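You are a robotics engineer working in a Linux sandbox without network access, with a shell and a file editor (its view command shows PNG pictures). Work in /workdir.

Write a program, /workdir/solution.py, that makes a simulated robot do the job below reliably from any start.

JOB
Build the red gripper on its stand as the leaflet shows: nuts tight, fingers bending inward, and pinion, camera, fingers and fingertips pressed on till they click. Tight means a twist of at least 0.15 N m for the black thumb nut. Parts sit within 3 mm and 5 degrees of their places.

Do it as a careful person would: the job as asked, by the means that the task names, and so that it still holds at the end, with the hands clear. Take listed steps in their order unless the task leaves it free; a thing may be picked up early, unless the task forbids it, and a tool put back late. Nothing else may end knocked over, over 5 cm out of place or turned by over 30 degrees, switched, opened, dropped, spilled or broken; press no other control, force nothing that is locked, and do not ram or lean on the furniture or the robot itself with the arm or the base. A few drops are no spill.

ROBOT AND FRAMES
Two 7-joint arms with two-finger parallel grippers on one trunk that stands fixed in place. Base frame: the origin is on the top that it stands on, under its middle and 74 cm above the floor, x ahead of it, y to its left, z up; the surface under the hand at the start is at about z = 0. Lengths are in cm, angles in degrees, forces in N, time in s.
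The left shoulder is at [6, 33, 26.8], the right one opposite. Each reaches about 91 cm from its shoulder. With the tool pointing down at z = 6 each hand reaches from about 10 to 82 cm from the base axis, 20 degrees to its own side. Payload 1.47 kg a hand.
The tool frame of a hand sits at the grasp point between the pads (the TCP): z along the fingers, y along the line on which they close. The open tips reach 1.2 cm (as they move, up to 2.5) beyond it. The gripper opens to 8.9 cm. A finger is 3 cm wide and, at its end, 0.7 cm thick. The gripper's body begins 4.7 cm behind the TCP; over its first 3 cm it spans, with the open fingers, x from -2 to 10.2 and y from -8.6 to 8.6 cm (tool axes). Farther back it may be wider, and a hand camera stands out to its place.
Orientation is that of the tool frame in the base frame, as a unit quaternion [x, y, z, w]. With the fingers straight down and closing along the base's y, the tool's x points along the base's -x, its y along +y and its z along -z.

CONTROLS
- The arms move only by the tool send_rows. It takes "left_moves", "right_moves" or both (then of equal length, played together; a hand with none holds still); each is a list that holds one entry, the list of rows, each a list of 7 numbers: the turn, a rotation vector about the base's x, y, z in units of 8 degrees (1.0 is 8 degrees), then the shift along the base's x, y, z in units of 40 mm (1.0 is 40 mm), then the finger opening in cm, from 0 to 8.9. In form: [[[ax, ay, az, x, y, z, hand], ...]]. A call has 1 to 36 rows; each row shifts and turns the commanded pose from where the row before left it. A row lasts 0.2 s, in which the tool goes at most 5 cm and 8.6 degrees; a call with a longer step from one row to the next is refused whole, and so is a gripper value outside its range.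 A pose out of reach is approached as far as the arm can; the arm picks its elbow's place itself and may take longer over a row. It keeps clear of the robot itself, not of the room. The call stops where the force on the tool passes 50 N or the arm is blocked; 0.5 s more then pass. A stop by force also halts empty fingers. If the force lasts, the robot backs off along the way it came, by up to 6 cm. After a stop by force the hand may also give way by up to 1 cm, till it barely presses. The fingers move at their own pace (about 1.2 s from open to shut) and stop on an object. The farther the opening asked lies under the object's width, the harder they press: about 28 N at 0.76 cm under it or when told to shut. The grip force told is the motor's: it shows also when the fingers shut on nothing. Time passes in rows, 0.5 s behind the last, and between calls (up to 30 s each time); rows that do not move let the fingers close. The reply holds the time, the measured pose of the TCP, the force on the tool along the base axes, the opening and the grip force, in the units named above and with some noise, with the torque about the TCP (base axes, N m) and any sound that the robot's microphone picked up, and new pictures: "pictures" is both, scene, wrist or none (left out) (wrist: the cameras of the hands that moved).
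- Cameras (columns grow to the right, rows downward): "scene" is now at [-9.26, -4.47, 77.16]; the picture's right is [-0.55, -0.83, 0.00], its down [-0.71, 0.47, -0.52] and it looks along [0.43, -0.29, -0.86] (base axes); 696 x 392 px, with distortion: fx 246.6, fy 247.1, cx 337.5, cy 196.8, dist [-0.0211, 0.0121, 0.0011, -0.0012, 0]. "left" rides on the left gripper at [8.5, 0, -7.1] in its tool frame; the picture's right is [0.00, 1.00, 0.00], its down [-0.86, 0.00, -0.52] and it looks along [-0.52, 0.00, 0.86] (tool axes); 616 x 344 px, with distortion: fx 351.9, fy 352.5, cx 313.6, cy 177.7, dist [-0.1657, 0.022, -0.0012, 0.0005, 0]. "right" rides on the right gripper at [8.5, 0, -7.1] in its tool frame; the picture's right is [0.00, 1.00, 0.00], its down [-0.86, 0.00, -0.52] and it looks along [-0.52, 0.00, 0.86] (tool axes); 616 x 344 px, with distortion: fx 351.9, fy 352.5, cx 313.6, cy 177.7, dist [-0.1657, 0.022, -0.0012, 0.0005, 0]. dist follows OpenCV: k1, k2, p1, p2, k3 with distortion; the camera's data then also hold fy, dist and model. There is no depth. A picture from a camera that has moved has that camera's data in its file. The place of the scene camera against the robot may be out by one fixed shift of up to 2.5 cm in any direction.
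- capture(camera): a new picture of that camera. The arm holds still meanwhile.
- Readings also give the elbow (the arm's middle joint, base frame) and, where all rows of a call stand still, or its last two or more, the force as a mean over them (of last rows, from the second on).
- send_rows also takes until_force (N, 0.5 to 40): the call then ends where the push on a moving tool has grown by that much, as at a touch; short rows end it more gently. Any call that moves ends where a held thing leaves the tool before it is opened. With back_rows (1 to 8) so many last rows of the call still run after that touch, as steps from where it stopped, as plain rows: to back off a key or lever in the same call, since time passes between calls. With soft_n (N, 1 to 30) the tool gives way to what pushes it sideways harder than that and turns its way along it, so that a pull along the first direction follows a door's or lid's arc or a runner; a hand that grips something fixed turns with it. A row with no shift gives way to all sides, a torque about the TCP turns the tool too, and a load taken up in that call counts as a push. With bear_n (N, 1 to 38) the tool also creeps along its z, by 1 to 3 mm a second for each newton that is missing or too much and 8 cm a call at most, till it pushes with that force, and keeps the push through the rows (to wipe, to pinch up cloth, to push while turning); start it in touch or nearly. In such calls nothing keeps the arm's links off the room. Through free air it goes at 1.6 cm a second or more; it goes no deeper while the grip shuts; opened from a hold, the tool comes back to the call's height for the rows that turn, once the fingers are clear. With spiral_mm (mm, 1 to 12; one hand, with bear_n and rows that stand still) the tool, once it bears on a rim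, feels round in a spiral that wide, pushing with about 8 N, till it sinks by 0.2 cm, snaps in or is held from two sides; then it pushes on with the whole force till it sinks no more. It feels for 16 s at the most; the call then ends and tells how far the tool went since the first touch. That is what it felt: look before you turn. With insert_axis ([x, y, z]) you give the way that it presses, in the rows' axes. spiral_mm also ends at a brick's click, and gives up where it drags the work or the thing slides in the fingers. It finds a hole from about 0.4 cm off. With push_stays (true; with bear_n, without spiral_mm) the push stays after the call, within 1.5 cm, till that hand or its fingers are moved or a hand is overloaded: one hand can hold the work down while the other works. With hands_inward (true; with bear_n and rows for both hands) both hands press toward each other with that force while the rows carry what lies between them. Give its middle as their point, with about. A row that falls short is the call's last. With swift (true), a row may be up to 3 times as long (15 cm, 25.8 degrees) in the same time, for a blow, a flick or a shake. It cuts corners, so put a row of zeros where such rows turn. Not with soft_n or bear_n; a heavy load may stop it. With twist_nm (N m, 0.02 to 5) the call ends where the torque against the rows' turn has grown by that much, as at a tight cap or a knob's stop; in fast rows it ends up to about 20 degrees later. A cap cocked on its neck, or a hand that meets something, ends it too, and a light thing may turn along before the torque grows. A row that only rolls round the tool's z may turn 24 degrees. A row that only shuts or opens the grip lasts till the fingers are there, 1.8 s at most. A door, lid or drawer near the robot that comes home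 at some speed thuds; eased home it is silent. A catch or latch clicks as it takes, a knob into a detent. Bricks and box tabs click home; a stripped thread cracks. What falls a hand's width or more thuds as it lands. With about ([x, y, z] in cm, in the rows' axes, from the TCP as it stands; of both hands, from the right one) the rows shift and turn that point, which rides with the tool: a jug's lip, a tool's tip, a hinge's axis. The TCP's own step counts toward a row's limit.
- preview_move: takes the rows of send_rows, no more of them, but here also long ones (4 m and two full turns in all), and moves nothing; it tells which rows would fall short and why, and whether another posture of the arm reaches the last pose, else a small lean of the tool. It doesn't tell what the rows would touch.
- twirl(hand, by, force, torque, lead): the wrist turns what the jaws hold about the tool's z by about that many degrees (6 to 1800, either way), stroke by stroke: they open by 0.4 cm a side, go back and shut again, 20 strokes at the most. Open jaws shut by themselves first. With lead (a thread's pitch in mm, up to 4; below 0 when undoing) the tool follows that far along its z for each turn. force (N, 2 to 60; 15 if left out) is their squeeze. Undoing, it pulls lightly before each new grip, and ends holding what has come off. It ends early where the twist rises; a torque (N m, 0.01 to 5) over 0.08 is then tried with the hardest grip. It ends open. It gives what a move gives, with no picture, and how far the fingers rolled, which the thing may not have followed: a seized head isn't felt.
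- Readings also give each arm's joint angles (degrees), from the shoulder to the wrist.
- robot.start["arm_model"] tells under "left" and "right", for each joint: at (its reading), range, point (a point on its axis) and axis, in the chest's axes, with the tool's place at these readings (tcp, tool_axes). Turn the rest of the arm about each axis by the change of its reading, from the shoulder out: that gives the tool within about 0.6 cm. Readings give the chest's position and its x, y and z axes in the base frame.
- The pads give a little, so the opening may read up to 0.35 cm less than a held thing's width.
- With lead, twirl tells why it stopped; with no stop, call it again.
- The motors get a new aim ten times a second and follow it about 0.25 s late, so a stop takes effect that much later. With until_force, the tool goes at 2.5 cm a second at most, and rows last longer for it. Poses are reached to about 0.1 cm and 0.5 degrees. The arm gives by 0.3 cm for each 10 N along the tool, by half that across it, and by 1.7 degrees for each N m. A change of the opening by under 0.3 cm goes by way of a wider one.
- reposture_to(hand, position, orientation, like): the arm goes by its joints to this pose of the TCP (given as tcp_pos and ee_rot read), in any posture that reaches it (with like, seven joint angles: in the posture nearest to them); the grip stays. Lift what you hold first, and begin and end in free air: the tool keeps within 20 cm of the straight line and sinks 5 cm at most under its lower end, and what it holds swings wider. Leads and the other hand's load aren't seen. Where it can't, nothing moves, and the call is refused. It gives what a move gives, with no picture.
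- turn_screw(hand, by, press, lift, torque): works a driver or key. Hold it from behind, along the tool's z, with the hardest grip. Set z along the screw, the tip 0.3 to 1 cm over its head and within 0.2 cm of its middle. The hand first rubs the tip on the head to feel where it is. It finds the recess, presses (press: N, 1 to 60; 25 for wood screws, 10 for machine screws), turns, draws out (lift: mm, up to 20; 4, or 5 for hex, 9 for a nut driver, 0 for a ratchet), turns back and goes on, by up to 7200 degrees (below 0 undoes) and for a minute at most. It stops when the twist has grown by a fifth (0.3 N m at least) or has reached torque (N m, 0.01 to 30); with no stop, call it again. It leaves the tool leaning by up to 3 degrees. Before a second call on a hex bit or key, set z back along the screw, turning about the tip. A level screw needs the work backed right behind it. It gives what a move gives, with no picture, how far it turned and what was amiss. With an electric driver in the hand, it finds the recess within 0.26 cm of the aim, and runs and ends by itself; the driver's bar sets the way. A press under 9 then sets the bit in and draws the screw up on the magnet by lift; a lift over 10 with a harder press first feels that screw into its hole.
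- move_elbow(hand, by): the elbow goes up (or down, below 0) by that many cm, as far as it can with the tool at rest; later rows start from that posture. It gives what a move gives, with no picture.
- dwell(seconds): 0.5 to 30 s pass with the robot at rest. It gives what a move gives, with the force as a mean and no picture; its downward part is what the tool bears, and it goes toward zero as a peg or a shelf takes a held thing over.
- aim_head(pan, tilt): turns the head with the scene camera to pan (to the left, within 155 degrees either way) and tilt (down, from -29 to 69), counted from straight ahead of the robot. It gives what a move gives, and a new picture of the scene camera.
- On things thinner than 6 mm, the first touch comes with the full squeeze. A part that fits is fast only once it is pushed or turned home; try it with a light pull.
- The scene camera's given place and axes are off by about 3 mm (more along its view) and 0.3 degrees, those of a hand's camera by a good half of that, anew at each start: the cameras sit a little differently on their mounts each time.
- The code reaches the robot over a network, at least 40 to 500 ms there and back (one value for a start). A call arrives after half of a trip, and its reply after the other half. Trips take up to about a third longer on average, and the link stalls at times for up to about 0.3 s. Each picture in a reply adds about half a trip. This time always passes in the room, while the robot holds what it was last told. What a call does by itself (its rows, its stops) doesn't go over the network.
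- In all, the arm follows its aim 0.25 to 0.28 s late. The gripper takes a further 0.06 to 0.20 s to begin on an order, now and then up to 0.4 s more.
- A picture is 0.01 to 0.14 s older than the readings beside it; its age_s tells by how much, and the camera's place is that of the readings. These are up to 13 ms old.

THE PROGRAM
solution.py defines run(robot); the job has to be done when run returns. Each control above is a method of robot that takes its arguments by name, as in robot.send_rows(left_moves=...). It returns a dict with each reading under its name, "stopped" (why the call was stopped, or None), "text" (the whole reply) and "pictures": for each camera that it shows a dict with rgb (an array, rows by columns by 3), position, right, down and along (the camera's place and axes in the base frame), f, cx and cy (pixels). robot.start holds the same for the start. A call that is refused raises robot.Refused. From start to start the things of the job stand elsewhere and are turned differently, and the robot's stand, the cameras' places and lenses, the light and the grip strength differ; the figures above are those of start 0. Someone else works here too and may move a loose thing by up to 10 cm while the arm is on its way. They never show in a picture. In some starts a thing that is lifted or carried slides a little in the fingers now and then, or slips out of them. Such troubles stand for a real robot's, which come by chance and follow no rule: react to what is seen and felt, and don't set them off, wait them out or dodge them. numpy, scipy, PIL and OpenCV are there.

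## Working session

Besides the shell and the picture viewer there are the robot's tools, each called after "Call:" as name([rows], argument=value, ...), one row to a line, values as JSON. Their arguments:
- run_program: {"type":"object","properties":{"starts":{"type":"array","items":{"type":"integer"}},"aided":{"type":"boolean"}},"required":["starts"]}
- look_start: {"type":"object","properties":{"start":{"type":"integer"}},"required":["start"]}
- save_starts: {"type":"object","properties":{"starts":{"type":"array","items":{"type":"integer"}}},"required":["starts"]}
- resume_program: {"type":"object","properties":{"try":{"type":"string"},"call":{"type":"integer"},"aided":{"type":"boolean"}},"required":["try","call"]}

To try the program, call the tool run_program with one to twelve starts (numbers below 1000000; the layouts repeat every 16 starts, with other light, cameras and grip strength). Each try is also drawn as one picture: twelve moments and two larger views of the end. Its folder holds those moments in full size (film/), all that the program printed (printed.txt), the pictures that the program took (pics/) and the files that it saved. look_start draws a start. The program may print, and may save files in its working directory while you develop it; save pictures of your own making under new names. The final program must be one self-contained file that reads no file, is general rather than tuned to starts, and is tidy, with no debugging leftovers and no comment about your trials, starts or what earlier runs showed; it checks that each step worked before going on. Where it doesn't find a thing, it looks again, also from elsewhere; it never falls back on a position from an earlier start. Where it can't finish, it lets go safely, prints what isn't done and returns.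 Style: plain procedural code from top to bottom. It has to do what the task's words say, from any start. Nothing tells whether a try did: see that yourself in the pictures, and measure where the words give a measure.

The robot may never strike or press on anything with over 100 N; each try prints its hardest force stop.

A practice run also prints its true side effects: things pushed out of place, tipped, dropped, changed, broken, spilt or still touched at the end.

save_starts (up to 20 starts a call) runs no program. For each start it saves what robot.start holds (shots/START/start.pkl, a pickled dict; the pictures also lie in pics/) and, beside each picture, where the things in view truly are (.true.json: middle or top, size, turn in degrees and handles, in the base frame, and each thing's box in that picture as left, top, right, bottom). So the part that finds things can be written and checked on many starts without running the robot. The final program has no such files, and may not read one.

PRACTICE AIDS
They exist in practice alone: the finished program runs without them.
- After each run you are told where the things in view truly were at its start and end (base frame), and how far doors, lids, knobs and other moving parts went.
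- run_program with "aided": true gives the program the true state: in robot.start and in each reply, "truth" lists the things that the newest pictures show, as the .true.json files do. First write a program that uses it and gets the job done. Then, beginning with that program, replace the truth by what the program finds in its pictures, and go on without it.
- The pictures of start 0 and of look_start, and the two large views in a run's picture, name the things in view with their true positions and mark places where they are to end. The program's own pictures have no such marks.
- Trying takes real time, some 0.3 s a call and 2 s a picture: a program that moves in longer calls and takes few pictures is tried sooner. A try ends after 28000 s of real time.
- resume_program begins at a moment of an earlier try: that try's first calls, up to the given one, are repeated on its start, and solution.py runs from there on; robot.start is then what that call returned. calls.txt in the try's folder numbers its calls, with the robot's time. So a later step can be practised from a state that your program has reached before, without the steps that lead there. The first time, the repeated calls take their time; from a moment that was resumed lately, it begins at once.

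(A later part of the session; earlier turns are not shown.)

```bash
cd /workdir; cat src/47_travel.py src/50_bench.py src/62_search.py src/90_run.py
```

```text
# ---------------------------------------------------------------- finding a way for the arm

def surroundings(w, skip=None):
    return w.fixed + w.clutter + [part for thing in w.things if thing is not skip for part in thing["obstacles"]]


def load_balls(w, hand):
    """The hand at its present opening, with what it holds."""
    balls = hand_balls(opening_of(w, hand))
    if w.held and w.held["hand"] == hand:
        inside = SHAPES[w.held["kind"]]["points"][::6]
        balls = np.vstack([balls, np.c_[carry(w.held["in_hand"], inside), np.full(len(inside), 0.3)]])
    return balls


def room_at(w, hand, angles, balls, obstacles):
    poses = forward(w, hand, angles)[0]
    return np.minimum(room_for_arm(w, hand, angles, obstacles), room_for_hand(w, hand, poses, balls, obstacles))


def leg_is_free(w, hand, start, end, balls, obstacles):
    """Whether the joints can turn straight from one posture to the other; the ends may be tight, the middle not."""
    angles = np.linspace(start, end, 3 + int(np.abs(end - start).max() / 2.5))
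    room = room_at(w, hand, angles, balls, obstacles)
    places = forward(w, hand, angles)[0][:, :3, 3]
    needed = np.minimum(room[0] + 0.1 * norm(places - places[0]), room[-1] + 0.1 * norm(places - places[-1]))
    return bool((room >= np.minimum(needed - 0.4, 2.0)).all()) and places[:, 2].min() > places[[0, -1], 2].min() - 4


def way_point(w, hand, angles, height, radius):
    """The posture at this one's bearing and wrist roll with the tool upright, at this height and at most this far out."""
    pose = forward(w, hand, angles)[0][0]
    out = pose[:2, 3] - 20 * pose[:2, 2] - SHOULDERS[hand]
    place = SHOULDERS[hand] + out * np.clip(norm(out), 27, radius) / norm(out)
    yaw = np.degrees(np.arctan2(-pose[0, 1], pose[1, 1]))
    found, spare = postures(w, hand, frame(*place, max(height, pose[2, 3]), yaw) @ DOWN)
    found[0, 6] = np.clip(angles[6] + wrap(found[0, 6] - angles[6]) if abs(angles[4]) < 60 else found[0, 6], -170, 170)
    return found[0] if spare[0] > -50 and 20 < found[0, 3] < 178 else None


def leg_name(start, end):
    return tuple(np.round(np.r_[start, end] / 4))


def find_way(w, hand, end, verdicts):
    """Postures to pass through on the way to the end posture, or None; verdicts holds what is known of single legs."""
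    start, balls, obstacles = joints(w, hand), load_balls(w, hand), surroundings(w)
    ways = [[]]
    for height, radius in [(0, 70), (16, 70), (23, 70), (32, 66), (23, 35), (33, 45), (36, 33), (45, 27), (58, 27)]:
        first, last = (way_point(w, hand, angles, height, radius) for angles in (start, end))
        ways += [[first], [last], [first, last]]
        if height > 30 and first is not None and last is not None:
            ways += [[first, np.r_[first[:6], last[6]], last], [first, np.r_[last[:6], first[6]], last]]
    for way in ways:
        if any(angles is None for angles in way):
            continue
        if way and room_at(w, hand, np.array(way), balls, obstacles).min() < 1.5:
            continue
        for a, b in zip([start] + way, way + [end]):
            if leg_name(a, b) not in verdicts:
                verdicts[leg_name(a, b)] = leg_is_free(w, hand, a, b, balls, obstacles)
            if not verdicts[leg_name(a, b)]:
                break
        else:
            return way + [end]
    return None


def step_out(w, hand):
    """A short straight move to where the arm has more room; False if there is none."""
    shifts = [frame(yaw=yaw)[:3, :3] @ [out, 0, up] for yaw in range(0, 360, 45) for out, up in ((0, 4), (3, 3), (5, 0.5))]
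    paths = np.array([[nudge(share * shift) @ w.aim[hand] for share in (0, 0.25, 0.5, 0.75, 1)] for shift in shifts])
    angles, spare = postures(w, hand, paths, seed=joints(w, hand))
    room = room_at(w, hand, angles, load_balls(w, hand), surroundings(w)).reshape(-1, 5)
    gain = np.where((spare.reshape(-1, 5)[:, 1:].min(1) > 1) & (room.min(1) > room[:, 0] - 0.2), room[:, -1] - room[:, 0], -9)
    return gain.max() > -0.2 and not glide(w, hand, paths[gain.argmax(), -1])["stopped"]


def travel(w, hand, pose, angles):
    """Takes the tool through free air to this pose, with the arm at these angles; tries other ways where one is refused."""
    verdicts, steps_out = {}, 2
    for attempt in range(7):
        way = find_way(w, hand, angles, verdicts)
        if way is None or attempt == 3:
            log("  no way", hand, joints(w, hand), angles, attempt)
            steps_out -= 1
            if steps_out < 0 or not step_out(w, hand):
                break
            continue
        for start, end in zip([joints(w, hand)] + way, way):
            count = int(np.abs((end - start) * [1, 0.5, 1, 0.5, 0.7, 0.5, 0.2]).max() / 75) + 1
            stops = [(forward(w, hand, step)[0][0], step) for step in np.linspace(start, end, count + 1)[1:]]
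            if end is angles:
                stops[-1] = (pose, angles)
            if not all(jump(w, hand, *stop) for stop in stops):
                verdicts[leg_name(start, end)] = verdicts[leg_name(joints(w, hand), end)] = False
                break
        else:
            return True
        if w.read["stopped"]:
            return False
    w.shunned.append((hand, angles))
    return False


def park(w, hand):
    """Swings the arm as far to its own side as the room allows."""
    side = 1 if hand == "left" else -1
    poses = [frame(*SHOULDERS[hand], 38, side * bearing) @ frame(31, 0, 0, 180) @ DOWN for bearing in range(-50, 111, 10)]
    angles = postures(w, hand, poses)[0]
    free = room_at(w, hand, angles, hand_balls(WIDE), w.fixed) > 3.5
    k = np.abs(angles[:, 0] - joints(w, hand)[0]).argmin()
    while k + 1 < len(poses) and (free[k + 1] or not free[:k + 1].any()):
        k += 1
    parked = any(free[k] and travel(w, hand, poses[k], angles[k]) for k in range(k, max(k - 4, -1), -1))
    w.rest[hand] = joints(w, hand)
    return parked


def use_arm(w, hand):
    """Gets the other arm out of the way."""
    if w.busy != hand:
        park(w, OTHER[hand])
    w.busy = hand
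# ---------------------------------------------------------------- the bench, the wall and the leaflets

def shades(rgb, blur):
    """Brightness and two colour differences, all as logarithms."""
    red, green, blue = np.moveaxis(np.log(cv2.GaussianBlur(rgb.astype(np.float32), (0, 0), blur) + 8), -1, 0)
    return np.dstack([(red + green + blue) / 3, blue - red, green - (red + blue) / 2])


def find_bench(w):
    """The bench's frame (y toward the wall) and its bounds, from the head's camera."""
    pictures = [w.robot.start["pictures"]["scene"]]
    pictures += [order(w, "aim_head", pan=pan, tilt=62)["pictures"]["scene"] for pan in (60, -60, 0)]
    w.overviews = [overview(w, picture) for picture in pictures]
    grid = np.dstack([*np.mgrid[-70:131, -140:141], np.zeros((201, 281))])
    front = (norm(grid - [15, 0, 0]) < 25) & (grid[..., 0] > 3)
    spots = [project(view, grid) for view in w.overviews]
    seen = [in_picture(view, at) & (carry(inverse(view["pose"]), grid)[..., 2] > 20) for view, at in zip(w.overviews, spots)]
    maps = [sample(shades(view["rgb"], 1.2), at) for view, at in zip(w.overviews, spots)]
    near = np.vstack([shade[front & inside] for shade, inside in zip(maps, seen)])
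    colour = np.median(near[near[:, 1] > np.percentile(near[:, 1], 55)], axis=0)
    w.bench_shade = {None: colour}
    votes = sum(inside * np.where((np.abs(shade - colour) < [0.55, 0.11, 0.05]).all(-1), 1, -0.6)
                for shade, inside in zip(maps, seen))
    top = cv2.morphologyEx(np.uint8(votes > 0), cv2.MORPH_OPEN, np.ones((3, 3), np.uint8))
    labels, stats = cv2.connectedComponentsWithStats(cv2.dilate(top, np.ones((5, 5), np.uint8)))[1:3]
    points = grid[(top > 0) & (stats[labels, cv2.CC_STAT_AREA] > 500)]
    points = points + np.random.default_rng(0).uniform(-0.5, 0.5, points.shape)
    yaws = np.arange(-170, -10, 0.5)
    rows = [np.histogram(points @ frame(yaw=yaw)[:3, 1], np.arange(-200, 200))[0] for yaw in yaws]
    w.bench = frame(yaw=yaws[(np.diff(rows) ** 2).sum(1).argmax()])
    w.bounds = np.percentile(carry(inverse(w.bench), points)[:, :2], [0.15, 99.85], axis=0)
    w.fixed.append(obstacle(box(-300, 300, w.bounds[1, 1] - 2, 400, -10, 300), w.bench))


def on_bench(w, points, margin=0.0):
    local = carry(inverse(w.bench), points)[..., :2]
    return ((local > w.bounds[0] + margin) & (local < w.bounds[1] - margin)).all(-1)


def clear_sight(w, view, points):
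    """Which of these points the view shows, not hidden by the fingers, the robot or the leaflets."""
    local = carry(inverse(view["pose"]), points)
    shown = in_picture(view, pixels(view, local), 12) & (local[:, 2] > 3) & (np.abs(local[:, :2]).max(1) < 1.3 * local[:, 2])
    for planes, pose in view["blockers"]:
        back = inverse(pose)
        shown[shown] = ~hidden(planes, carry(back, local[shown]), back[:3, 3], 0.5)
    shown[shown] = ~hidden([thing["planes"] for thing in w.fixed], points[shown], view["pose"][:3, 3], 0.5)
    return shown


def viewpoints(w, hand, height, turns):
    """Free poses from which the hand's camera looks steeply down, with the arm's angles."""
    poses = np.array([frame(*SHOULDERS[hand], height, bearing) @ frame(radius, 0, 0, 180 + turn) @ DOWN @ nudge(turn=(0, 18, 0))
                      for bearing in range(-150, 151, 15) for radius in (26, 36, 46, 56, 66) for turn in turns])
    poses = poses[on_bench(w, poses[:, :3, 3], -12)]
    angles, spare = postures(w, hand, poses)
    poses, angles = poses[spare > 4], angles[spare > 4]
    obstacles = surroundings(w)
    free = np.minimum(gaps(arm_balls(w, hand, angles)[1][:, 1:], obstacles), gaps(placed_balls(poses, hand_balls(WIDE)), obstacles)) > 2.5
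    return list(zip(poses[free], angles[free]))


def survey(w, height, cells, turns=(0, 80, -80), enough=12):
    """Looks down on these cells of the bench; yields each view."""
    for hand in OTHER:
        options = []
        blank = dict(make_view(w.robot.start["pictures"][hand], np.eye(4)), blockers=[(finger_solids(WIDE), inverse(MOUNT))])
        for pose, angles in viewpoints(w, hand, height, turns):
            eye = pose @ MOUNT
            steep = norm(cells[:, :2] - eye[:2, 3]) < 0.9 * eye[2, 3]
            steep[steep] = clear_sight(w, dict(blank, pose=eye), cells[steep])
            options.append((pose, angles, steep))
        yield hand, options


def sweep(w, height, cells, turns=(0, 80, -80), enough=8):
    options = dict(survey(w, height, cells, turns))
    wanted, hand = np.ones(len(cells), bool), w.busy or "left"
    own = {hand: (norm(cells[:, :2] - SHOULDERS[hand]) < norm(cells[:, :2] - SHOULDERS[OTHER[hand]]) + 10) for hand in OTHER}
    for hand, share in ((hand, own[hand]), (OTHER[hand], True), (hand, True)):
        while options[hand]:
            gains = np.array([(steep & wanted & share).sum() for pose, angles, steep in options[hand]])
            effort = np.array([np.abs((angles - joints(w, hand)) * [1, 1, 1, 1, 1, 1, 0.5]).max() for pose, angles, steep in options[hand]])
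            if gains.max() < enough:
                break
            pose, angles, steep = options[hand].pop((gains / (120 + effort) * (gains >= enough)).argmax())
            use_arm(w, hand)
            if travel(w, hand, pose, angles):
                wanted &= ~steep
                yield look(w, hand)


def bench_cells(w):
    cells = np.dstack([*np.mgrid[-70:100:3, -110:111:3], np.full((57, 74), 1.0)]).reshape(-1, 3)
    reach = np.min([norm(cells[:, :2] - shoulder) for shoulder in SHOULDERS.values()], axis=0)
    return cells[on_bench(w, cells, 1) & (reach < 76) & (depth_in([thing["planes"] for thing in w.fixed], cells) > 1)]
# ---------------------------------------------------------------- looking again

def candidates(w, kind):
    return sorted([thing for thing in w.things if thing["kind"] == kind and not thing.get("built") and thing["score"] > 0.8],
                  key=lambda thing: 0.004 * norm(thing["pose"][:2, 3] - w.stand["pose"][:2, 3]) - thing["score"])


def peer(w, spot, eyes):
    """A picture of this spot from above and from another side than those of the eyes, or None."""
    walls, poses = [thing["planes"] for thing in w.fixed + [part for thing in w.things if thing.get("built")
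                                                            for part in thing["obstacles"]]], []
    target = np.array([[*spot[:2], max(1.0, spot[2])]])
    for distance, slope, yaw in product((23, 30), (0, 18, 36, 50), range(0, 360, 30)):
        eye = frame(*target[0], yaw) @ DOWN @ nudge(turn=(0, 31 - slope, 0)) @ nudge(-MOUNT[:3, 3]) @ MOUNT @ frame(z=-distance)
        if not hidden(walls, target, eye[:3, 3], 0.3)[0]:
            repeats = sum(norm(eye[:3, 3] - other) < 12 for other in eyes)
            poses.append(dict(pose=eye @ inverse(MOUNT), width=WIDE, cost=distance / 4 + abs(slope - 12) / 12 + 6 * repeats))
    options = [stance for hand in OTHER for stance in stances(w, hand, poses, rise=0, slack=0) if stance["room"] > 1.8]
    for stance in sorted(options, key=lambda stance: stance["cost"] + effort(w, stance))[:3]:
        use_arm(w, stance["hand"])
        if w.grip[stance["hand"]] < WIDE and step_clear(w, stance["hand"], WIDE):
            set_grip(w, stance["hand"], WIDE)
        if travel(w, stance["hand"], stance["pose"], stance["angles"]):
            return look(w, stance["hand"])
    return None


def step_clear(w, hand, opening):
    """Whether the fingers can open this far where the hand is now."""
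    return room_for_hand(w, hand, tool(w, hand), hand_balls(opening), surroundings(w))[0] > 0.3


def suspects(w, kind):
    """The places where a missing part of this kind may be, each with a rank: the lower, the likelier."""
    spots = [(-0.2 * number - 0.5, place) for number, (lost, place) in enumerate(w.hints) if lost == kind]
    spots += [(rank + 0.7, place + frame(yaw=yaw)[:3, 0] * 9) for rank, place in spots for yaw in range(0, 360, 90)]
    spots += [(0.9 - thing["scores"].get(kind, 0) + 0.4 * (thing["sharpness"] > 14), thing["pose"][:3, 3]) for thing in w.things
              if not thing.get("built") and thing["scores"].get(kind, 0) > 0.5]
    size = np.ptp(SHAPES[kind]["corners"], axis=0).max()
    spots += [(0.3 + abs(np.log(norm((lump["high"] - lump["low"])[:2]) / (1.4 * size + 2))) / 2,
               (lump["high"] + lump["low"]) / [2, 2, np.inf]) for lump in w.clutter]
    cells = bench_cells(w)
    unseen = morph(w.ground == 0, cv2.MORPH_OPEN, 3)[tuple(np.int32((cells[:, :2] - GRID[0, 0, :2]) * 2).T)]
    spots += [(0.5, cell) for cell in cells[unseen]]
    return [(rank + norm(place[:2] - w.stand["pose"][:2, 3]) / 70, place) for rank, place in spots if on_bench(w, place)]


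def look_for(w, kind):
    """Looks again for a part of this kind, first in the likeliest places and then all over the bench."""
    looked, eyes = np.full((1, 2), np.inf), []
    w.tipped.add(kind)
    for _ in range(16):
        ranks = [(rank + 0.8 * (norm(looked - place[:2]) < 5).sum(), place) for rank, place in suspects(w, kind)]
        if not ranks:
            break
        place = min(ranks, key=lambda pair: pair[0])[1]
        view = peer(w, place, eyes)
        looked = np.vstack([looked, place[:2]])
        log("  peer", kind, place, view is not None)
        if view:
            eyes.append(view["pose"][:3, 3])
            notice(w, view)
            if candidates(w, kind):
                return True
    for view in sweep(w, 20, bench_cells(w), (0, 90, -90, 160), 4):
        notice(w, view)
        if candidates(w, kind):
            return True
    return False


# ---------------------------------------------------------------- the job

def new_world(robot):
    w = SimpleNamespace(robot=robot, read=dict(robot.start), arm_model=robot.start["arm_model"],
                        chest=np.array(robot.start["chest position"]), fixed=[obstacle(solid) for solid in trunk_solids()],
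                        things=[], clutter=[], ground=np.zeros(GRID.shape[:2], np.int8), stripe=np.inf, stand=None,
                        held=None, busy=None, rest={}, calibrated=set(), correction={hand: np.eye(4) for hand in OTHER},
                        grip={hand: WIDE for hand in OTHER}, heard="", hints=[], tipped=set(), shunned=[])
    w.aim = {hand: tool(w, hand) for hand in OTHER}
    return w


def look_over_bench(w):
    find_bench(w)
    cells = bench_cells(w)
    w.clutter = [obstacle(box(-300, 300, w.bounds[1, 1] - 38, 400, 0, 27), w.bench)]
    views = list(sweep(w, 33, cells[carry(inverse(w.bench), cells)[:, 1] < w.bounds[1, 1] - 12]))
    learn_bench(w, views)
    find_leaflets(w, views)
    pose = find_stand(w, views)
    if pose is None:
        return False
    w.stand = add_thing(w, dict(kind="stand", pose=pose, built=True))
    for view in views:
        notice(w, view)
    return True


def build(w, steps):
    for number, step in enumerate(steps):
        if not step.get("built"):
            checkpoint(w, steps, number)
            w.hints, w.shunned = [hint for hint in w.hints if hint[0] != steps[number - 1]["kind"] or hint[0] == step["kind"]], []
            if not mount(w, step):
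                print("Not done: the", step["kind"], "and the steps after it.")
                return


def run(robot):
    w = new_world(robot)
    if not look_over_bench(w):
        print("Not done: the gripper's stand wasn't found.")
        return
    build(w, leaflet_steps(w.stand))
    if not w.held:
        park(w, w.busy)
```

```bash
cd /workdir; cat src/55_find.py
```

```text
# ---------------------------------------------------------------- telling things from the bench

SCALE = 8

def shadow_of(solid, eye):
    """The outline on the bench that a solid covers as seen from the eye."""
    corners = solid.reshape(-1, 3)
    return eye[:2] + (corners[:, :2] - eye[:2]) * (eye[2] / np.maximum(eye[2] - corners[:, 2:], 0.3))


def paint(mask, low, scale, outlines):
    for outline in outlines:
        cv2.fillConvexPoly(mask, cv2.convexHull(np.int32((outline - low) * scale * 8)), 1, shift=3)
    return mask


def grown(mask, size):
    return cv2.dilate(np.uint8(mask), cv2.getStructuringElement(cv2.MORPH_ELLIPSE, (2 * size + 1, 2 * size + 1))) > 0


def smoothed(values, weight, size):
    """The local weighted mean, which falls back on the overall mean where there is little weight."""
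    shrink = lambda a: cv2.GaussianBlur(cv2.resize(a, None, fx=0.25, fy=0.25, interpolation=cv2.INTER_AREA), (0, 0), size / 4)
    weight = np.float32(weight)
    total, mean = values * weight[..., None], np.average(values, axis=(0, 1), weights=weight + 1e-9)
    wide = (cv2.blur(shrink(total), (25, 25)) + 1e-3 * mean) / (cv2.blur(shrink(weight), (25, 25)) + 1e-3)[..., None]
    return cv2.resize((shrink(total) + 0.03 * wide) / (shrink(weight) + 0.03)[..., None], values.shape[1::-1])


def open_bench(w, view, points):
    """Which of these points on the bench the view shows well enough, with nothing of the robot or the room before them."""
    eye, local = view["pose"][:3, 3], carry(inverse(view["pose"]), points)
    seen = (local[:, 2] > 0.5 * norm(local)) & on_bench(w, points, 1.2)
    for planes, pose in view["blockers"]:
        back = inverse(pose)
        seen[seen] = ~hidden(planes, carry(back, local[seen]), back[:3, 3], 0.22)
    seen[seen] = ~hidden([thing["planes"] for thing in w.fixed if thing["low"][2] < 40], points[seen], eye, 0.35)
    rays = (points - eye) / norm(points - eye)[:, None]
    for ball in view.get("arms", ()):
        seen &= (norm(np.cross(ball[:3] - eye, rays)) > ball[3]) | (rays @ (ball[:3] - eye) < 0)
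    return seen


def morph(mask, how, size):
    return cv2.morphologyEx(np.uint8(mask), how, np.ones((size, size), np.uint8)) > 0


def lay_flat(w, view, scale=SCALE, spread=1.25):
    """The view as a map of the bench: each spot's shades against the bench's own, what stands out and what is seen."""
    eye, (height, width) = view["pose"][:3, 3], view["rgb"].shape[:2]
    radius = max(spread * eye[2], 28)
    rim = on_level(view, [(u * width, v * height) for u in (0, 0.5, 1) for v in (0, 0.5, 1)], 0)[:, :2]
    low, high = np.maximum(rim.min(0), eye[:2] - radius), np.minimum(rim.max(0), eye[:2] + radius)
    x, y = np.meshgrid(*[np.arange(a, max(b, a + 8), 1 / scale) for a, b in zip(low, high)])
    points = np.dstack([x, y, 0 * x])
    spots, coarse = project(view, points), points[::3, ::3]
    seen = open_bench(w, view, coarse.reshape(-1, 3)).reshape(coarse.shape[:2]).repeat(3, 0).repeat(3, 1)[:len(x), :x.shape[1]]
    seen &= in_picture(view, spots, 1) & (norm(points[..., :2] - eye[:2]) < radius)
    built = [thing for thing in w.things if thing.get("built")]
    drift = stand_drift(w, view) if built else np.eye(4)
    covers = [outline for thing in built for outline in outlines_of(thing["kind"], drift @ thing["pose"], eye)]
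    seen &= ~grown(paint(np.zeros(seen.shape, np.uint8), low, scale, covers), int(0.25 * scale))

    view["light"] = shades(view["rgb"], 0.45)[..., 0].copy()
    shade = sample(shades(view["rgb"], 0.8), spots)
    plain = seen & (np.abs(shade - w.bench_shade[view.get("hand")]) < [0.55, 0.09, 0.045]).all(-1)
    for size, limits in ((4, [0.25, 0.09, 0.045]), (1.5, [0.16, 0.07, 0.04]), (1, 9)):
        ground = smoothed(shade, ~grown(~plain, 1), size * scale)
        plain = seen & (np.abs(shade - ground) < limits).all(-1)
    shade -= ground
    light, blue, green = sample(view["light"], spots) - ground[..., 0], shade[..., 1], shade[..., 2]
    hue = np.hypot(blue / np.where(blue > 0, 0.2, 0.115), green / 0.1)
    hue *= hue > 0.3 * cv2.dilate(hue, np.ones((5, 5), np.uint8))
    odd = seen & (np.hypot(light / np.where(light > 0, 0.22, 0.5), hue) > 1)

    across = carry(inverse(w.bench), points)[..., 1]
    pale = odd & (blue < -0.65) & (green > 0.1) & (light > -0.2)
    band = np.abs(across - w.stripe) < 2
    stripe = np.median(shade[band & pale], axis=0) if (band & pale).sum() > 12 * scale ** 2 else np.array([0.1, -1.1, 0.3])
    share = np.clip(shade @ stripe / (stripe @ stripe), 0, 1.12)
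    painted = band & odd & (np.abs(shade - share[..., None] * stripe) < [0.27, 0.12, 0.08]).all(-1)
    painted &= grown(painted & (share > 0.6), 2)
    odd &= ~painted
    odd &= ~morph(grown(painted, 1), cv2.MORPH_OPEN, 7) | morph(odd, cv2.MORPH_OPEN, 3)
    odd = morph(morph(odd, cv2.MORPH_CLOSE, 3), cv2.MORPH_OPEN, 3)

    grey = (blue > -0.5) & (blue < 0.2) & (np.abs(green + 0.03) < 0.18)
    tints = {"red": (blue < -0.55) & (green < 0.2 * blue), "green": (green > 0.14) & (blue > -1.5 * green),
             "yellow": (blue < -0.55) & (green > -0.08 * blue) & (green < -0.6 * blue),
             "purple": (green < -0.15) & (blue > -0.1), "grey": grey, "dark": grey & (light < -0.2)}
    return dict(view=view, low=low, scale=scale, points=points, seen=seen, bare=seen & ~odd & ~painted, odd=odd,
                painted=painted & ~odd, tints=tints, pale=across[pale],
                blockers=[(SHAPES[thing["kind"]]["planes"], drift @ thing["pose"]) for thing in built])


def stand_drift(w, view):
    """The small shift between the stand's known place and where this view shows it."""
    if clear_sight(w, view, carry(w.stand["pose"], STAND["solids"][0][1])).sum() < 2:
        return np.eye(4)
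    pose, support = fit_standing([view], STAND, w.stand["pose"], built_blockers(w, w.stand), (0.2, 0.2, 0.2), (4, 2, 1.5))
    return pose @ inverse(w.stand["pose"]) if support > 0.4 else np.eye(4)


def on_map(flat, layer, points):
    spots = (points[..., :2] - flat["low"]) * flat["scale"]
    inside = ((spots >= 0) & (spots < flat["seen"].shape[::-1])).all(-1)
    return inside & (sample(np.uint8(layer) * 255, spots) > 127)


def learn_bench(w, views):
    """The bench's colour in each hand's camera, and where its painted line runs, so that neither is taken for a thing."""
    for hand in OTHER:
        pictures = [view["rgb"] for view in views if view["hand"] == hand] + [w.robot.start["pictures"][hand]["rgb"]]
        shade = np.vstack([shades(rgb, 1.5)[::4, ::4].reshape(-1, 3) for rgb in pictures])
        w.bench_shade[hand] = np.median(shade[shade[:, 1] >= np.percentile(shade[:, 1], 75)], axis=0)
    across = np.concatenate([lay_flat(w, view, 3)["pale"] for view in views])
    counts, edges = np.histogram(across, np.arange(w.bounds[0, 1], w.bounds[1, 1], 0.25))
    w.stripe = edges[np.convolve(counts, np.ones(7), "same").argmax()] + 0.125


def covered_map(w, layers):
    """A map in the bench's frame: 1 where something covers the bench, -1 where a picture shows it bare, else 0."""
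    x, y = np.meshgrid(np.arange(-170, 170, 0.5), np.arange(w.bounds[0, 1], w.bounds[1, 1] + 12, 0.5))
    points, covered = carry(w.bench, np.dstack([x, y, 0 * x])), np.zeros(x.shape, np.float32)
    for flats in layers:
        covered[np.any([on_map(flat, flat["odd"], points) for flat in flats], axis=0)] = 1
        covered[np.any([on_map(flat, flat["bare"] | flat["painted"], points) for flat in flats], axis=0)] = -1
    return points, covered


def covered_rectangles(w, points, covered, length, depth, yaws, count):
    """The poses of the rectangles of this size that fit the covered patches best, with the share that is covered."""
    grid = np.dstack([*np.mgrid[-26:26.1:0.5, -26:26.1:0.5][::-1], np.zeros((105, 105))])
    scores = []
    for yaw in yaws:
        outside = (np.abs(carry(frame(yaw=-yaw), grid)[..., :2]) - [length / 2, depth / 2]).max(-1)
        total = lambda layer, mask: cv2.filter2D(np.float32(layer), -1, np.float32(mask), borderType=cv2.BORDER_CONSTANT)
        scores.append((total(np.minimum(covered, 3 * covered), outside < 0)
                       + total(covered < 0, (outside > 0) & (outside < 2))) / (outside < 0).sum())
    score, turn = np.max(scores, axis=0), np.argmax(scores, axis=0)
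    for _ in range(count):
        best = np.unravel_index(score.argmax(), score.shape)
        yield frame(*points[best], yaw_of(w.bench) + yaws[turn[best]]), score[best]
        score[norm(points - points[best]) < 0.8 * length] = -9


def find_leaflets(w, views):
    flats = [lay_flat(w, view, 4, 1.6) for view in views]
    points, covered = covered_map(w, [[lay_flat(w, view, 2, 2.2) for view in w.overviews], flats])
    for pose, share in covered_rectangles(w, points, covered, 42.6, 18.6, np.arange(-30, 31, 1.5), 3):
        if share > 0.5:
            pose = fit_standing(views, LEAFLET, pose @ frame(y=-9.3), spread=(1, 1, 2), reaches=(9, 6, 4))[0]
            w.fixed.append(obstacle(LEAFLET["solids"][0], pose))


def find_stand(w, views):
    """The pose of the gripper's stand, or None."""
    points, covered = covered_map(w, [[lay_flat(w, view, 4, 1.4) for view in views]])
    best, most = None, 0.55
    for pose, share in covered_rectangles(w, points, covered, 17.2, 11.3, np.arange(-90, 90, 3.0), 4):
        corners = carry(pose, STAND["solids"][0][1])
        nearest = sorted(views, key=lambda view: (-clear_sight(w, view, corners).sum(), norm(view["pose"][:3, 3] - pose[:3, 3])))
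        for view, turn in [(view, turn) for view in nearest[:2] for turn in (0, 180)]:
            found, support = fit_standing([view], STAND, pose @ frame(yaw=turn), reaches=(8, 6, 4, 3, 2, 1.5))
            if share > 0.3 and support > most:
                best, most = found, support
    return best


def resting_poses(kind):
    """The ways in which a part can lie on the bench, upright first."""
    corners, poses = SHAPES[kind]["corners"], [np.eye(4)]
    middle = corners.mean(0) * [1, 1, 0] + [0, 0, SHAPES[kind]["points"][:, 2].mean()]
    for plane in faces(corners):
        down, base = plane[:3], corners[np.abs(corners @ plane[:3] + plane[3]) < 0.02]
        pose = np.eye(4)
        pose[:3, :3] = Rotation.align_vectors([[0, 0, -1]], [down])[0].as_matrix()
        pose[2, 3] = -plane[3]
        outline = cv2.convexHull(np.float32(carry(pose, base)[:, :2]))
        steady = cv2.pointPolygonTest(outline, tuple(map(float, carry(pose, middle)[:2])), True) > (-0.1 if kind in ROUND else 0.1)
        alike = [-known[2, :3] for known in poses]
        if kind in TWO_WAY:
            alike += [known * [-1, -1, 1] for known in alike]
        if kind in REVERSIBLE:
            alike += [-known for known in alike]
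        if steady and all(abs(down[2] - known[2]) > 0.08 if kind in ROUND else down @ known < 0.97 for known in alike):
            poses.append(pose)
    return poses


RESTS = {kind: resting_poses(kind) for kind in TINTS}


def outlines_of(kind, pose, eye):
    return [shadow_of(carry(pose, solid), eye) for solid in SHAPES[kind]["solids"]]


def middle_of(kind, pose):
    corners = SHAPES[kind]["corners"]
    return carry(pose, (corners.min(0) + corners.max(0)) / 2)


def sure_outlines(kind, pose, eye):
    """The outlines that are sure to stand out; a sleeve's sides mirror the bench."""
    if kind == "sleeve" and abs(pose[2, 2]) > 0.99:
        return [shadow_of(max(carry(pose, SHAPES[kind]["solids"][0]), key=lambda end: end[0, 2]), eye)]
    return outlines_of(kind, pose, eye)


def likeness(patch, kind, pose):
    """How well the part's outline at this pose agrees with the patch of the map."""
    sure, whole = (paint(np.zeros(patch["blob"].shape, np.uint8), patch["low"], SCALE, outlines(kind, pose, patch["eye"])) > 0
                   for outlines in (sure_outlines, outlines_of))
    shown = sure & ~patch["unseen"]
    if shown.sum() < max(0.4 * sure.sum(), 10):
        return 0.0
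    spill = (patch["blob"] & grown(whole, 7) & ~grown(whole, 2)).sum()
    return patch[kind][shown].sum() / (shown.sum() + 1.5 * spill) * (shown.sum() / sure.sum()) ** 0.5


def placings(patch, kind, rest):
    """The few poses of a part, resting in this way, that cover the patch best."""
    upright = rest[2, 2] > 0.99
    yaws = [0] if kind in ROUND and abs(rest[2, 2]) > 0.99 else range(0, 180 if upright and kind in TWO_WAY else 360, 10)
    spot, found = np.argwhere(patch["blob"]).mean(0)[::-1] / SCALE + patch["low"], []
    for yaw in yaws:
        pose = frame(yaw=yaw) @ rest
        middle = middle_of(kind, pose)
        shrink = 1 - middle[2] / patch["eye"][2]
        pose = frame(*(patch["eye"][:2] + (spot - patch["eye"][:2]) * shrink - middle[:2])) @ pose
        outlines = sure_outlines(kind, pose, patch["eye"])
        shrink = 1 - (2 * middle[2] if kind == "sleeve" else middle[2]) / patch["eye"][2]
        low, high = np.vstack(outlines).min(0) - 0.8, np.vstack(outlines).max(0) + 0.8
        size = np.int32((high - low) * SCALE)[::-1]
        if (size > patch["blob"].shape).any():
            return []
        mask = paint(np.zeros(size, np.uint8), low, SCALE, outlines)
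        score = (cv2.matchTemplate(patch[kind], np.float32(mask), cv2.TM_CCORR)
                 - 0.5 * cv2.matchTemplate(np.float32(patch["blob"]), np.float32(grown(mask, 5) & ~grown(mask, 1)), cv2.TM_CCORR)) / mask.sum()
        best, at = cv2.minMaxLoc(score)[1::2]
        found.append((best, frame(*((patch["low"] + np.array(at) / SCALE - low) * shrink)) @ pose))
    peaks = []
    for (before, _), (score, pose), (after, _) in zip(found[-1:] + found, found, found[1:] + found[:1]):
        if score >= max(before, after):
            middle = middle_of(kind, pose)[:2]
            peaks.append((score, frame(*middle, 0, 5 * (after - before) / (2 * score - before - after + 1e-6)) @ frame(*-middle) @ pose))
    peaks.sort(key=lambda pair: -pair[0])
    return [pose for score, pose in peaks[:4] if score > max(0.3, peaks[0][0] - 0.15)]


def markings(flat, kind, pose):
    """Above 0 where the picture shows the marks that set this part apart from others of its size, below 0 where not."""
    view, eye = flat["view"], flat["view"]["pose"][:3, 3]
    light = lambda points: sample(view["light"], project(view, carry(pose, points)))
    tinted = lambda tint, points: on_map(flat, flat["tints"][tint], shadow_of(carry(pose, points), eye)).mean()
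    if pose[2, 2] < 0.99:
        return 0.0
    steps = [(np.median(light(first)) - np.median(light(second)), low, high) for first, second, low, high in CONTRASTS.get(kind, ())]
    if kind == "sleeve" and tinted("grey", ring(0.5, 2.19)) < 0.5:
        return -0.6
    if steps:
        return 0.2 * (kind == "camera") - sum(min(0.6, 4 * max(0, low - step, step - high)) for step, low, high in steps)
    if kind == "pinion":
        teeth = np.abs(np.fft.rfft(light(loop(circle(0.96, corners=96), 0.86))))[16:25].max() / 48
        return min(0.25, 3 * teeth - 0.1)
    if kind == "driver":
        fins = np.abs(np.fft.rfft(light(np.linspace([0, -1.6, 3.16], [0, 1.6, 3.16], 48))))[7:10].max() / 24
        sides = max(tinted("green", np.linspace([x, -1.4, 1.2], [x, 1.4, 1.2], 9)) for x in (-0.58, 0.58))
        return min(0.25, 3 * fins + 0.7 * sides - 0.2) - tinted("green", np.linspace([0, -1.4, 3.16], [0, 1.4, 3.16], 9))
    if kind == "servo":
        return -0.3 * (tinted("dark", loop(rectangle(-1.5, 0, -0.7, 0.7), 3.36)) < 1)
    return 0.0


def name_blob(flat, blob, kinds, tipped):
    """The part that explains this blob best, or None."""
    rows, columns = np.nonzero(blob)
    area, margin = len(rows) / SCALE ** 2, int((2.5 + 0.35 * np.sqrt(len(rows)) / SCALE) * SCALE)
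    corner = np.array([columns.min(), rows.min()]) - margin
    cut = lambda layer: np.pad(layer, margin)[rows.min():rows.max() + 2 * margin, columns.min():columns.max() + 2 * margin]
    patch = dict(blob=cut(blob), unseen=~cut(flat["bare"] | flat["odd"]), low=flat["low"] + corner / SCALE, eye=flat["view"]["pose"][:3, 3])
    sharpness = flat["view"]["focal"][0] / norm(flat["points"][blob].mean(0) - patch["eye"])
    best, scores = None, {}
    for kind in kinds:
        tinted = np.any([flat["tints"][tint] for tint in TINTS[kind]], axis=0)
        size = np.sort(np.ptp(SHAPES[kind]["corners"], axis=0))
        if tinted[blob].mean() < 0.25 or not 0.2 * size[0] * size[1] < area < 7 * size[1] * size[2] + 6:
            continue
        patch[kind] = np.float32(cut(np.where(flat["odd"], np.where(blob & tinted, 1, 0.1), 0)
                                     + flat["bare"] * (-0.3 if kind in ("sleeve", "driver") else -1)))
        for rest in RESTS[kind] if kind in tipped else RESTS[kind][:1]:
            for pose in placings(patch, kind, rest):
                if likeness(patch, kind, pose) < 0.3:
                    continue
                pose, support = fit_standing([flat["view"]], SHAPES[kind], pose, flat["blockers"], reaches=np.maximum([0.3 * sharpness, 0.15 * sharpness, 0, 0], [3, 2, 1.5, 1.5]))
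                agreement = likeness(patch, kind, pose)
                marks = markings(flat, kind, pose)
                score = 0.5 * agreement + support + marks - 0.08 * (rest[2, 2] < 0.99)
                scores[kind] = max(score, scores.get(kind, 0))
                if best is None or score > best["score"]:
                    best = dict(kind=kind, pose=pose, scores=scores, score=score, agreement=agreement, support=support, sharpness=sharpness, marks=marks)
    return best


def cover_of(flat, kind, pose):
    """The spots of the map that a part at this pose covers."""
    outlines = outlines_of(kind, pose, flat["view"]["pose"][:3, 3])
    return paint(np.zeros(flat["odd"].shape, np.uint8), flat["low"], flat["scale"], outlines) > 0


def parts_in(flat, tipped=()):
    """The parts that this map shows."""
    found, left = [], flat["odd"].copy()
    for _ in range(3):
        count, labels = cv2.connectedComponents(np.uint8(grown(left, 2) | flat["painted"] & grown(left, 7)))
        for label in range(1, count):
            blob = (labels == label) & left
            part = name_blob(flat, blob, TINTS, tipped) if blob.sum() > 0.7 * SCALE ** 2 else None
            if part and part["score"] > 0.85 and part["support"] > 0.4:
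                left &= ~grown(cover_of(flat, part["kind"], part["pose"]), 4)
                found.append(part)
            else:
                left &= ~blob
        left = morph(left, cv2.MORPH_OPEN, 5)
    return found


# ---------------------------------------------------------------- keeping track of what is where

GRID = np.dstack([*np.mgrid[-80:110:0.5, -120:120:0.5], np.zeros((380, 480))])


def add_thing(w, thing):
    thing["obstacles"] = [obstacle(solid, thing["pose"]) for solid in SHAPES[thing["kind"]]["solids"]]
    w.things = [other for other in w.things if other is not thing] + [thing]
    return thing


def forget(w, thing):
    w.things = [other for other in w.things if other is not thing]


def note_clutter(w, flat):
    """Marks on the ground map where the bench is bare (-1) and where something unnamed stands (1)."""
    named = np.any([cover_of(flat, thing["kind"], thing["pose"]) for thing in w.things], axis=0)
    strange = morph(flat["odd"] & ~grown(named, 5), cv2.MORPH_OPEN, 5)
    count, labels = cv2.connectedComponents(np.uint8(on_map(flat, strange, GRID)))
    for label in range(1, count):
        blob = labels == label
        w.ground[blob & (w.ground == 0) if (w.ground[blob] > 0).any() else blob] = 1
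    w.ground[on_map(flat, (flat["bare"] | flat["painted"]) & ~grown(strange, 1) | named, GRID)] = -1
    count, labels, stats = cv2.connectedComponentsWithStats(np.uint8(w.ground > 0))[:3]
    w.clutter = []
    for label in np.flatnonzero(stats[1:, cv2.CC_STAT_AREA] > 2) + 1:
        middle, size, yaw = cv2.minAreaRect(np.float32(GRID[labels == label][:, :2]))
        length, width = np.array(size) / 2 + 0.4
        w.clutter.append(obstacle(box(-length, length, -width, width, 0, min(10, 2.4 * min(length, width))), frame(*middle, 0, yaw)))


def follow(w, flat, thing):
    """The known part as this view shows it, fitted from its known pose."""
    view, kind = flat["view"], thing["kind"]
    sharpness = view["focal"][0] / norm(thing["pose"][:3, 3] - view["pose"][:3, 3])
    blockers = flat["blockers"] + [(SHAPES[other["kind"]]["planes"], other["pose"]) for other in w.things if other is not thing
                                   and not other.get("built") and norm(other["pose"][:3, 3] - thing["pose"][:3, 3]) < 10]
    pose, support = max((fit_standing([view], SHAPES[kind], thing["pose"], blockers, (1, 1, 10), (reach * sharpness, 4, 3, 2, 1.5))
                         for reach in (0.25, 0.5)), key=lambda pair: pair[1])
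    marks = markings(flat, kind, pose) * (0.3 if kind == "sleeve" else 1)
    return dict(kind=kind, pose=pose, support=support, marks=marks, agreement=0.7, score=0.35 + support + marks,
                scores={kind: 0.35 + support + marks}, sharpness=sharpness)


def notice(w, view):
    """Brings the list of loose things up to date with this view; returns the parts that it shows."""
    flat, found = lay_flat(w, view), []
    for thing in [thing for thing in w.things if not thing.get("built")]:
        cover, corners = cover_of(flat, thing["kind"], thing["pose"]), carry(thing["pose"], SHAPES[thing["kind"]]["corners"])
        if not cover.any() or clear_sight(w, view, corners).mean() < 0.6:
            continue
        if flat["odd"][cover].mean() < 0.15 and (flat["bare"] | flat["painted"])[cover].mean() > 0.6:
            forget(w, thing)
            w.hints.append((thing["kind"], thing["pose"][:3, 3]))
        elif norm(thing["pose"][:3, 3] - view["pose"][:3, 3]) < 25:
            found.append(follow(w, flat, thing))
    found = [part for part in found if part["score"] > 0.8] + parts_in(flat, w.tipped)
    for part in found:
        part["merit"] = part["score"] + 0.025 * min(part["sharpness"], 20)
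        inside = carry(part["pose"], SHAPES[part["kind"]]["points"]) * [1, 1, 0.3] + [0, 0, 0.2]
        rivals = [thing for thing in w.things if not thing.get("built")
                  and (norm((middle_of(thing["kind"], thing["pose"]) - middle_of(part["kind"], part["pose"]))[:2]) < 1.4
                       or (depth_in([solid["planes"] for solid in thing["obstacles"]], inside) < 0).mean() > 0.2)]
        stale = lambda thing: part["sharpness"] > 14 and thing["kind"] == part["kind"] and all(thing is not new for new in found)
        if all(stale(thing) or part["merit"] > thing["merit"] for thing in rivals):
            for thing in rivals:
                forget(w, thing)
            add_thing(w, part)
    note_clutter(w, flat)
    return [part for part in found if any(part is thing for thing in w.things)]
```

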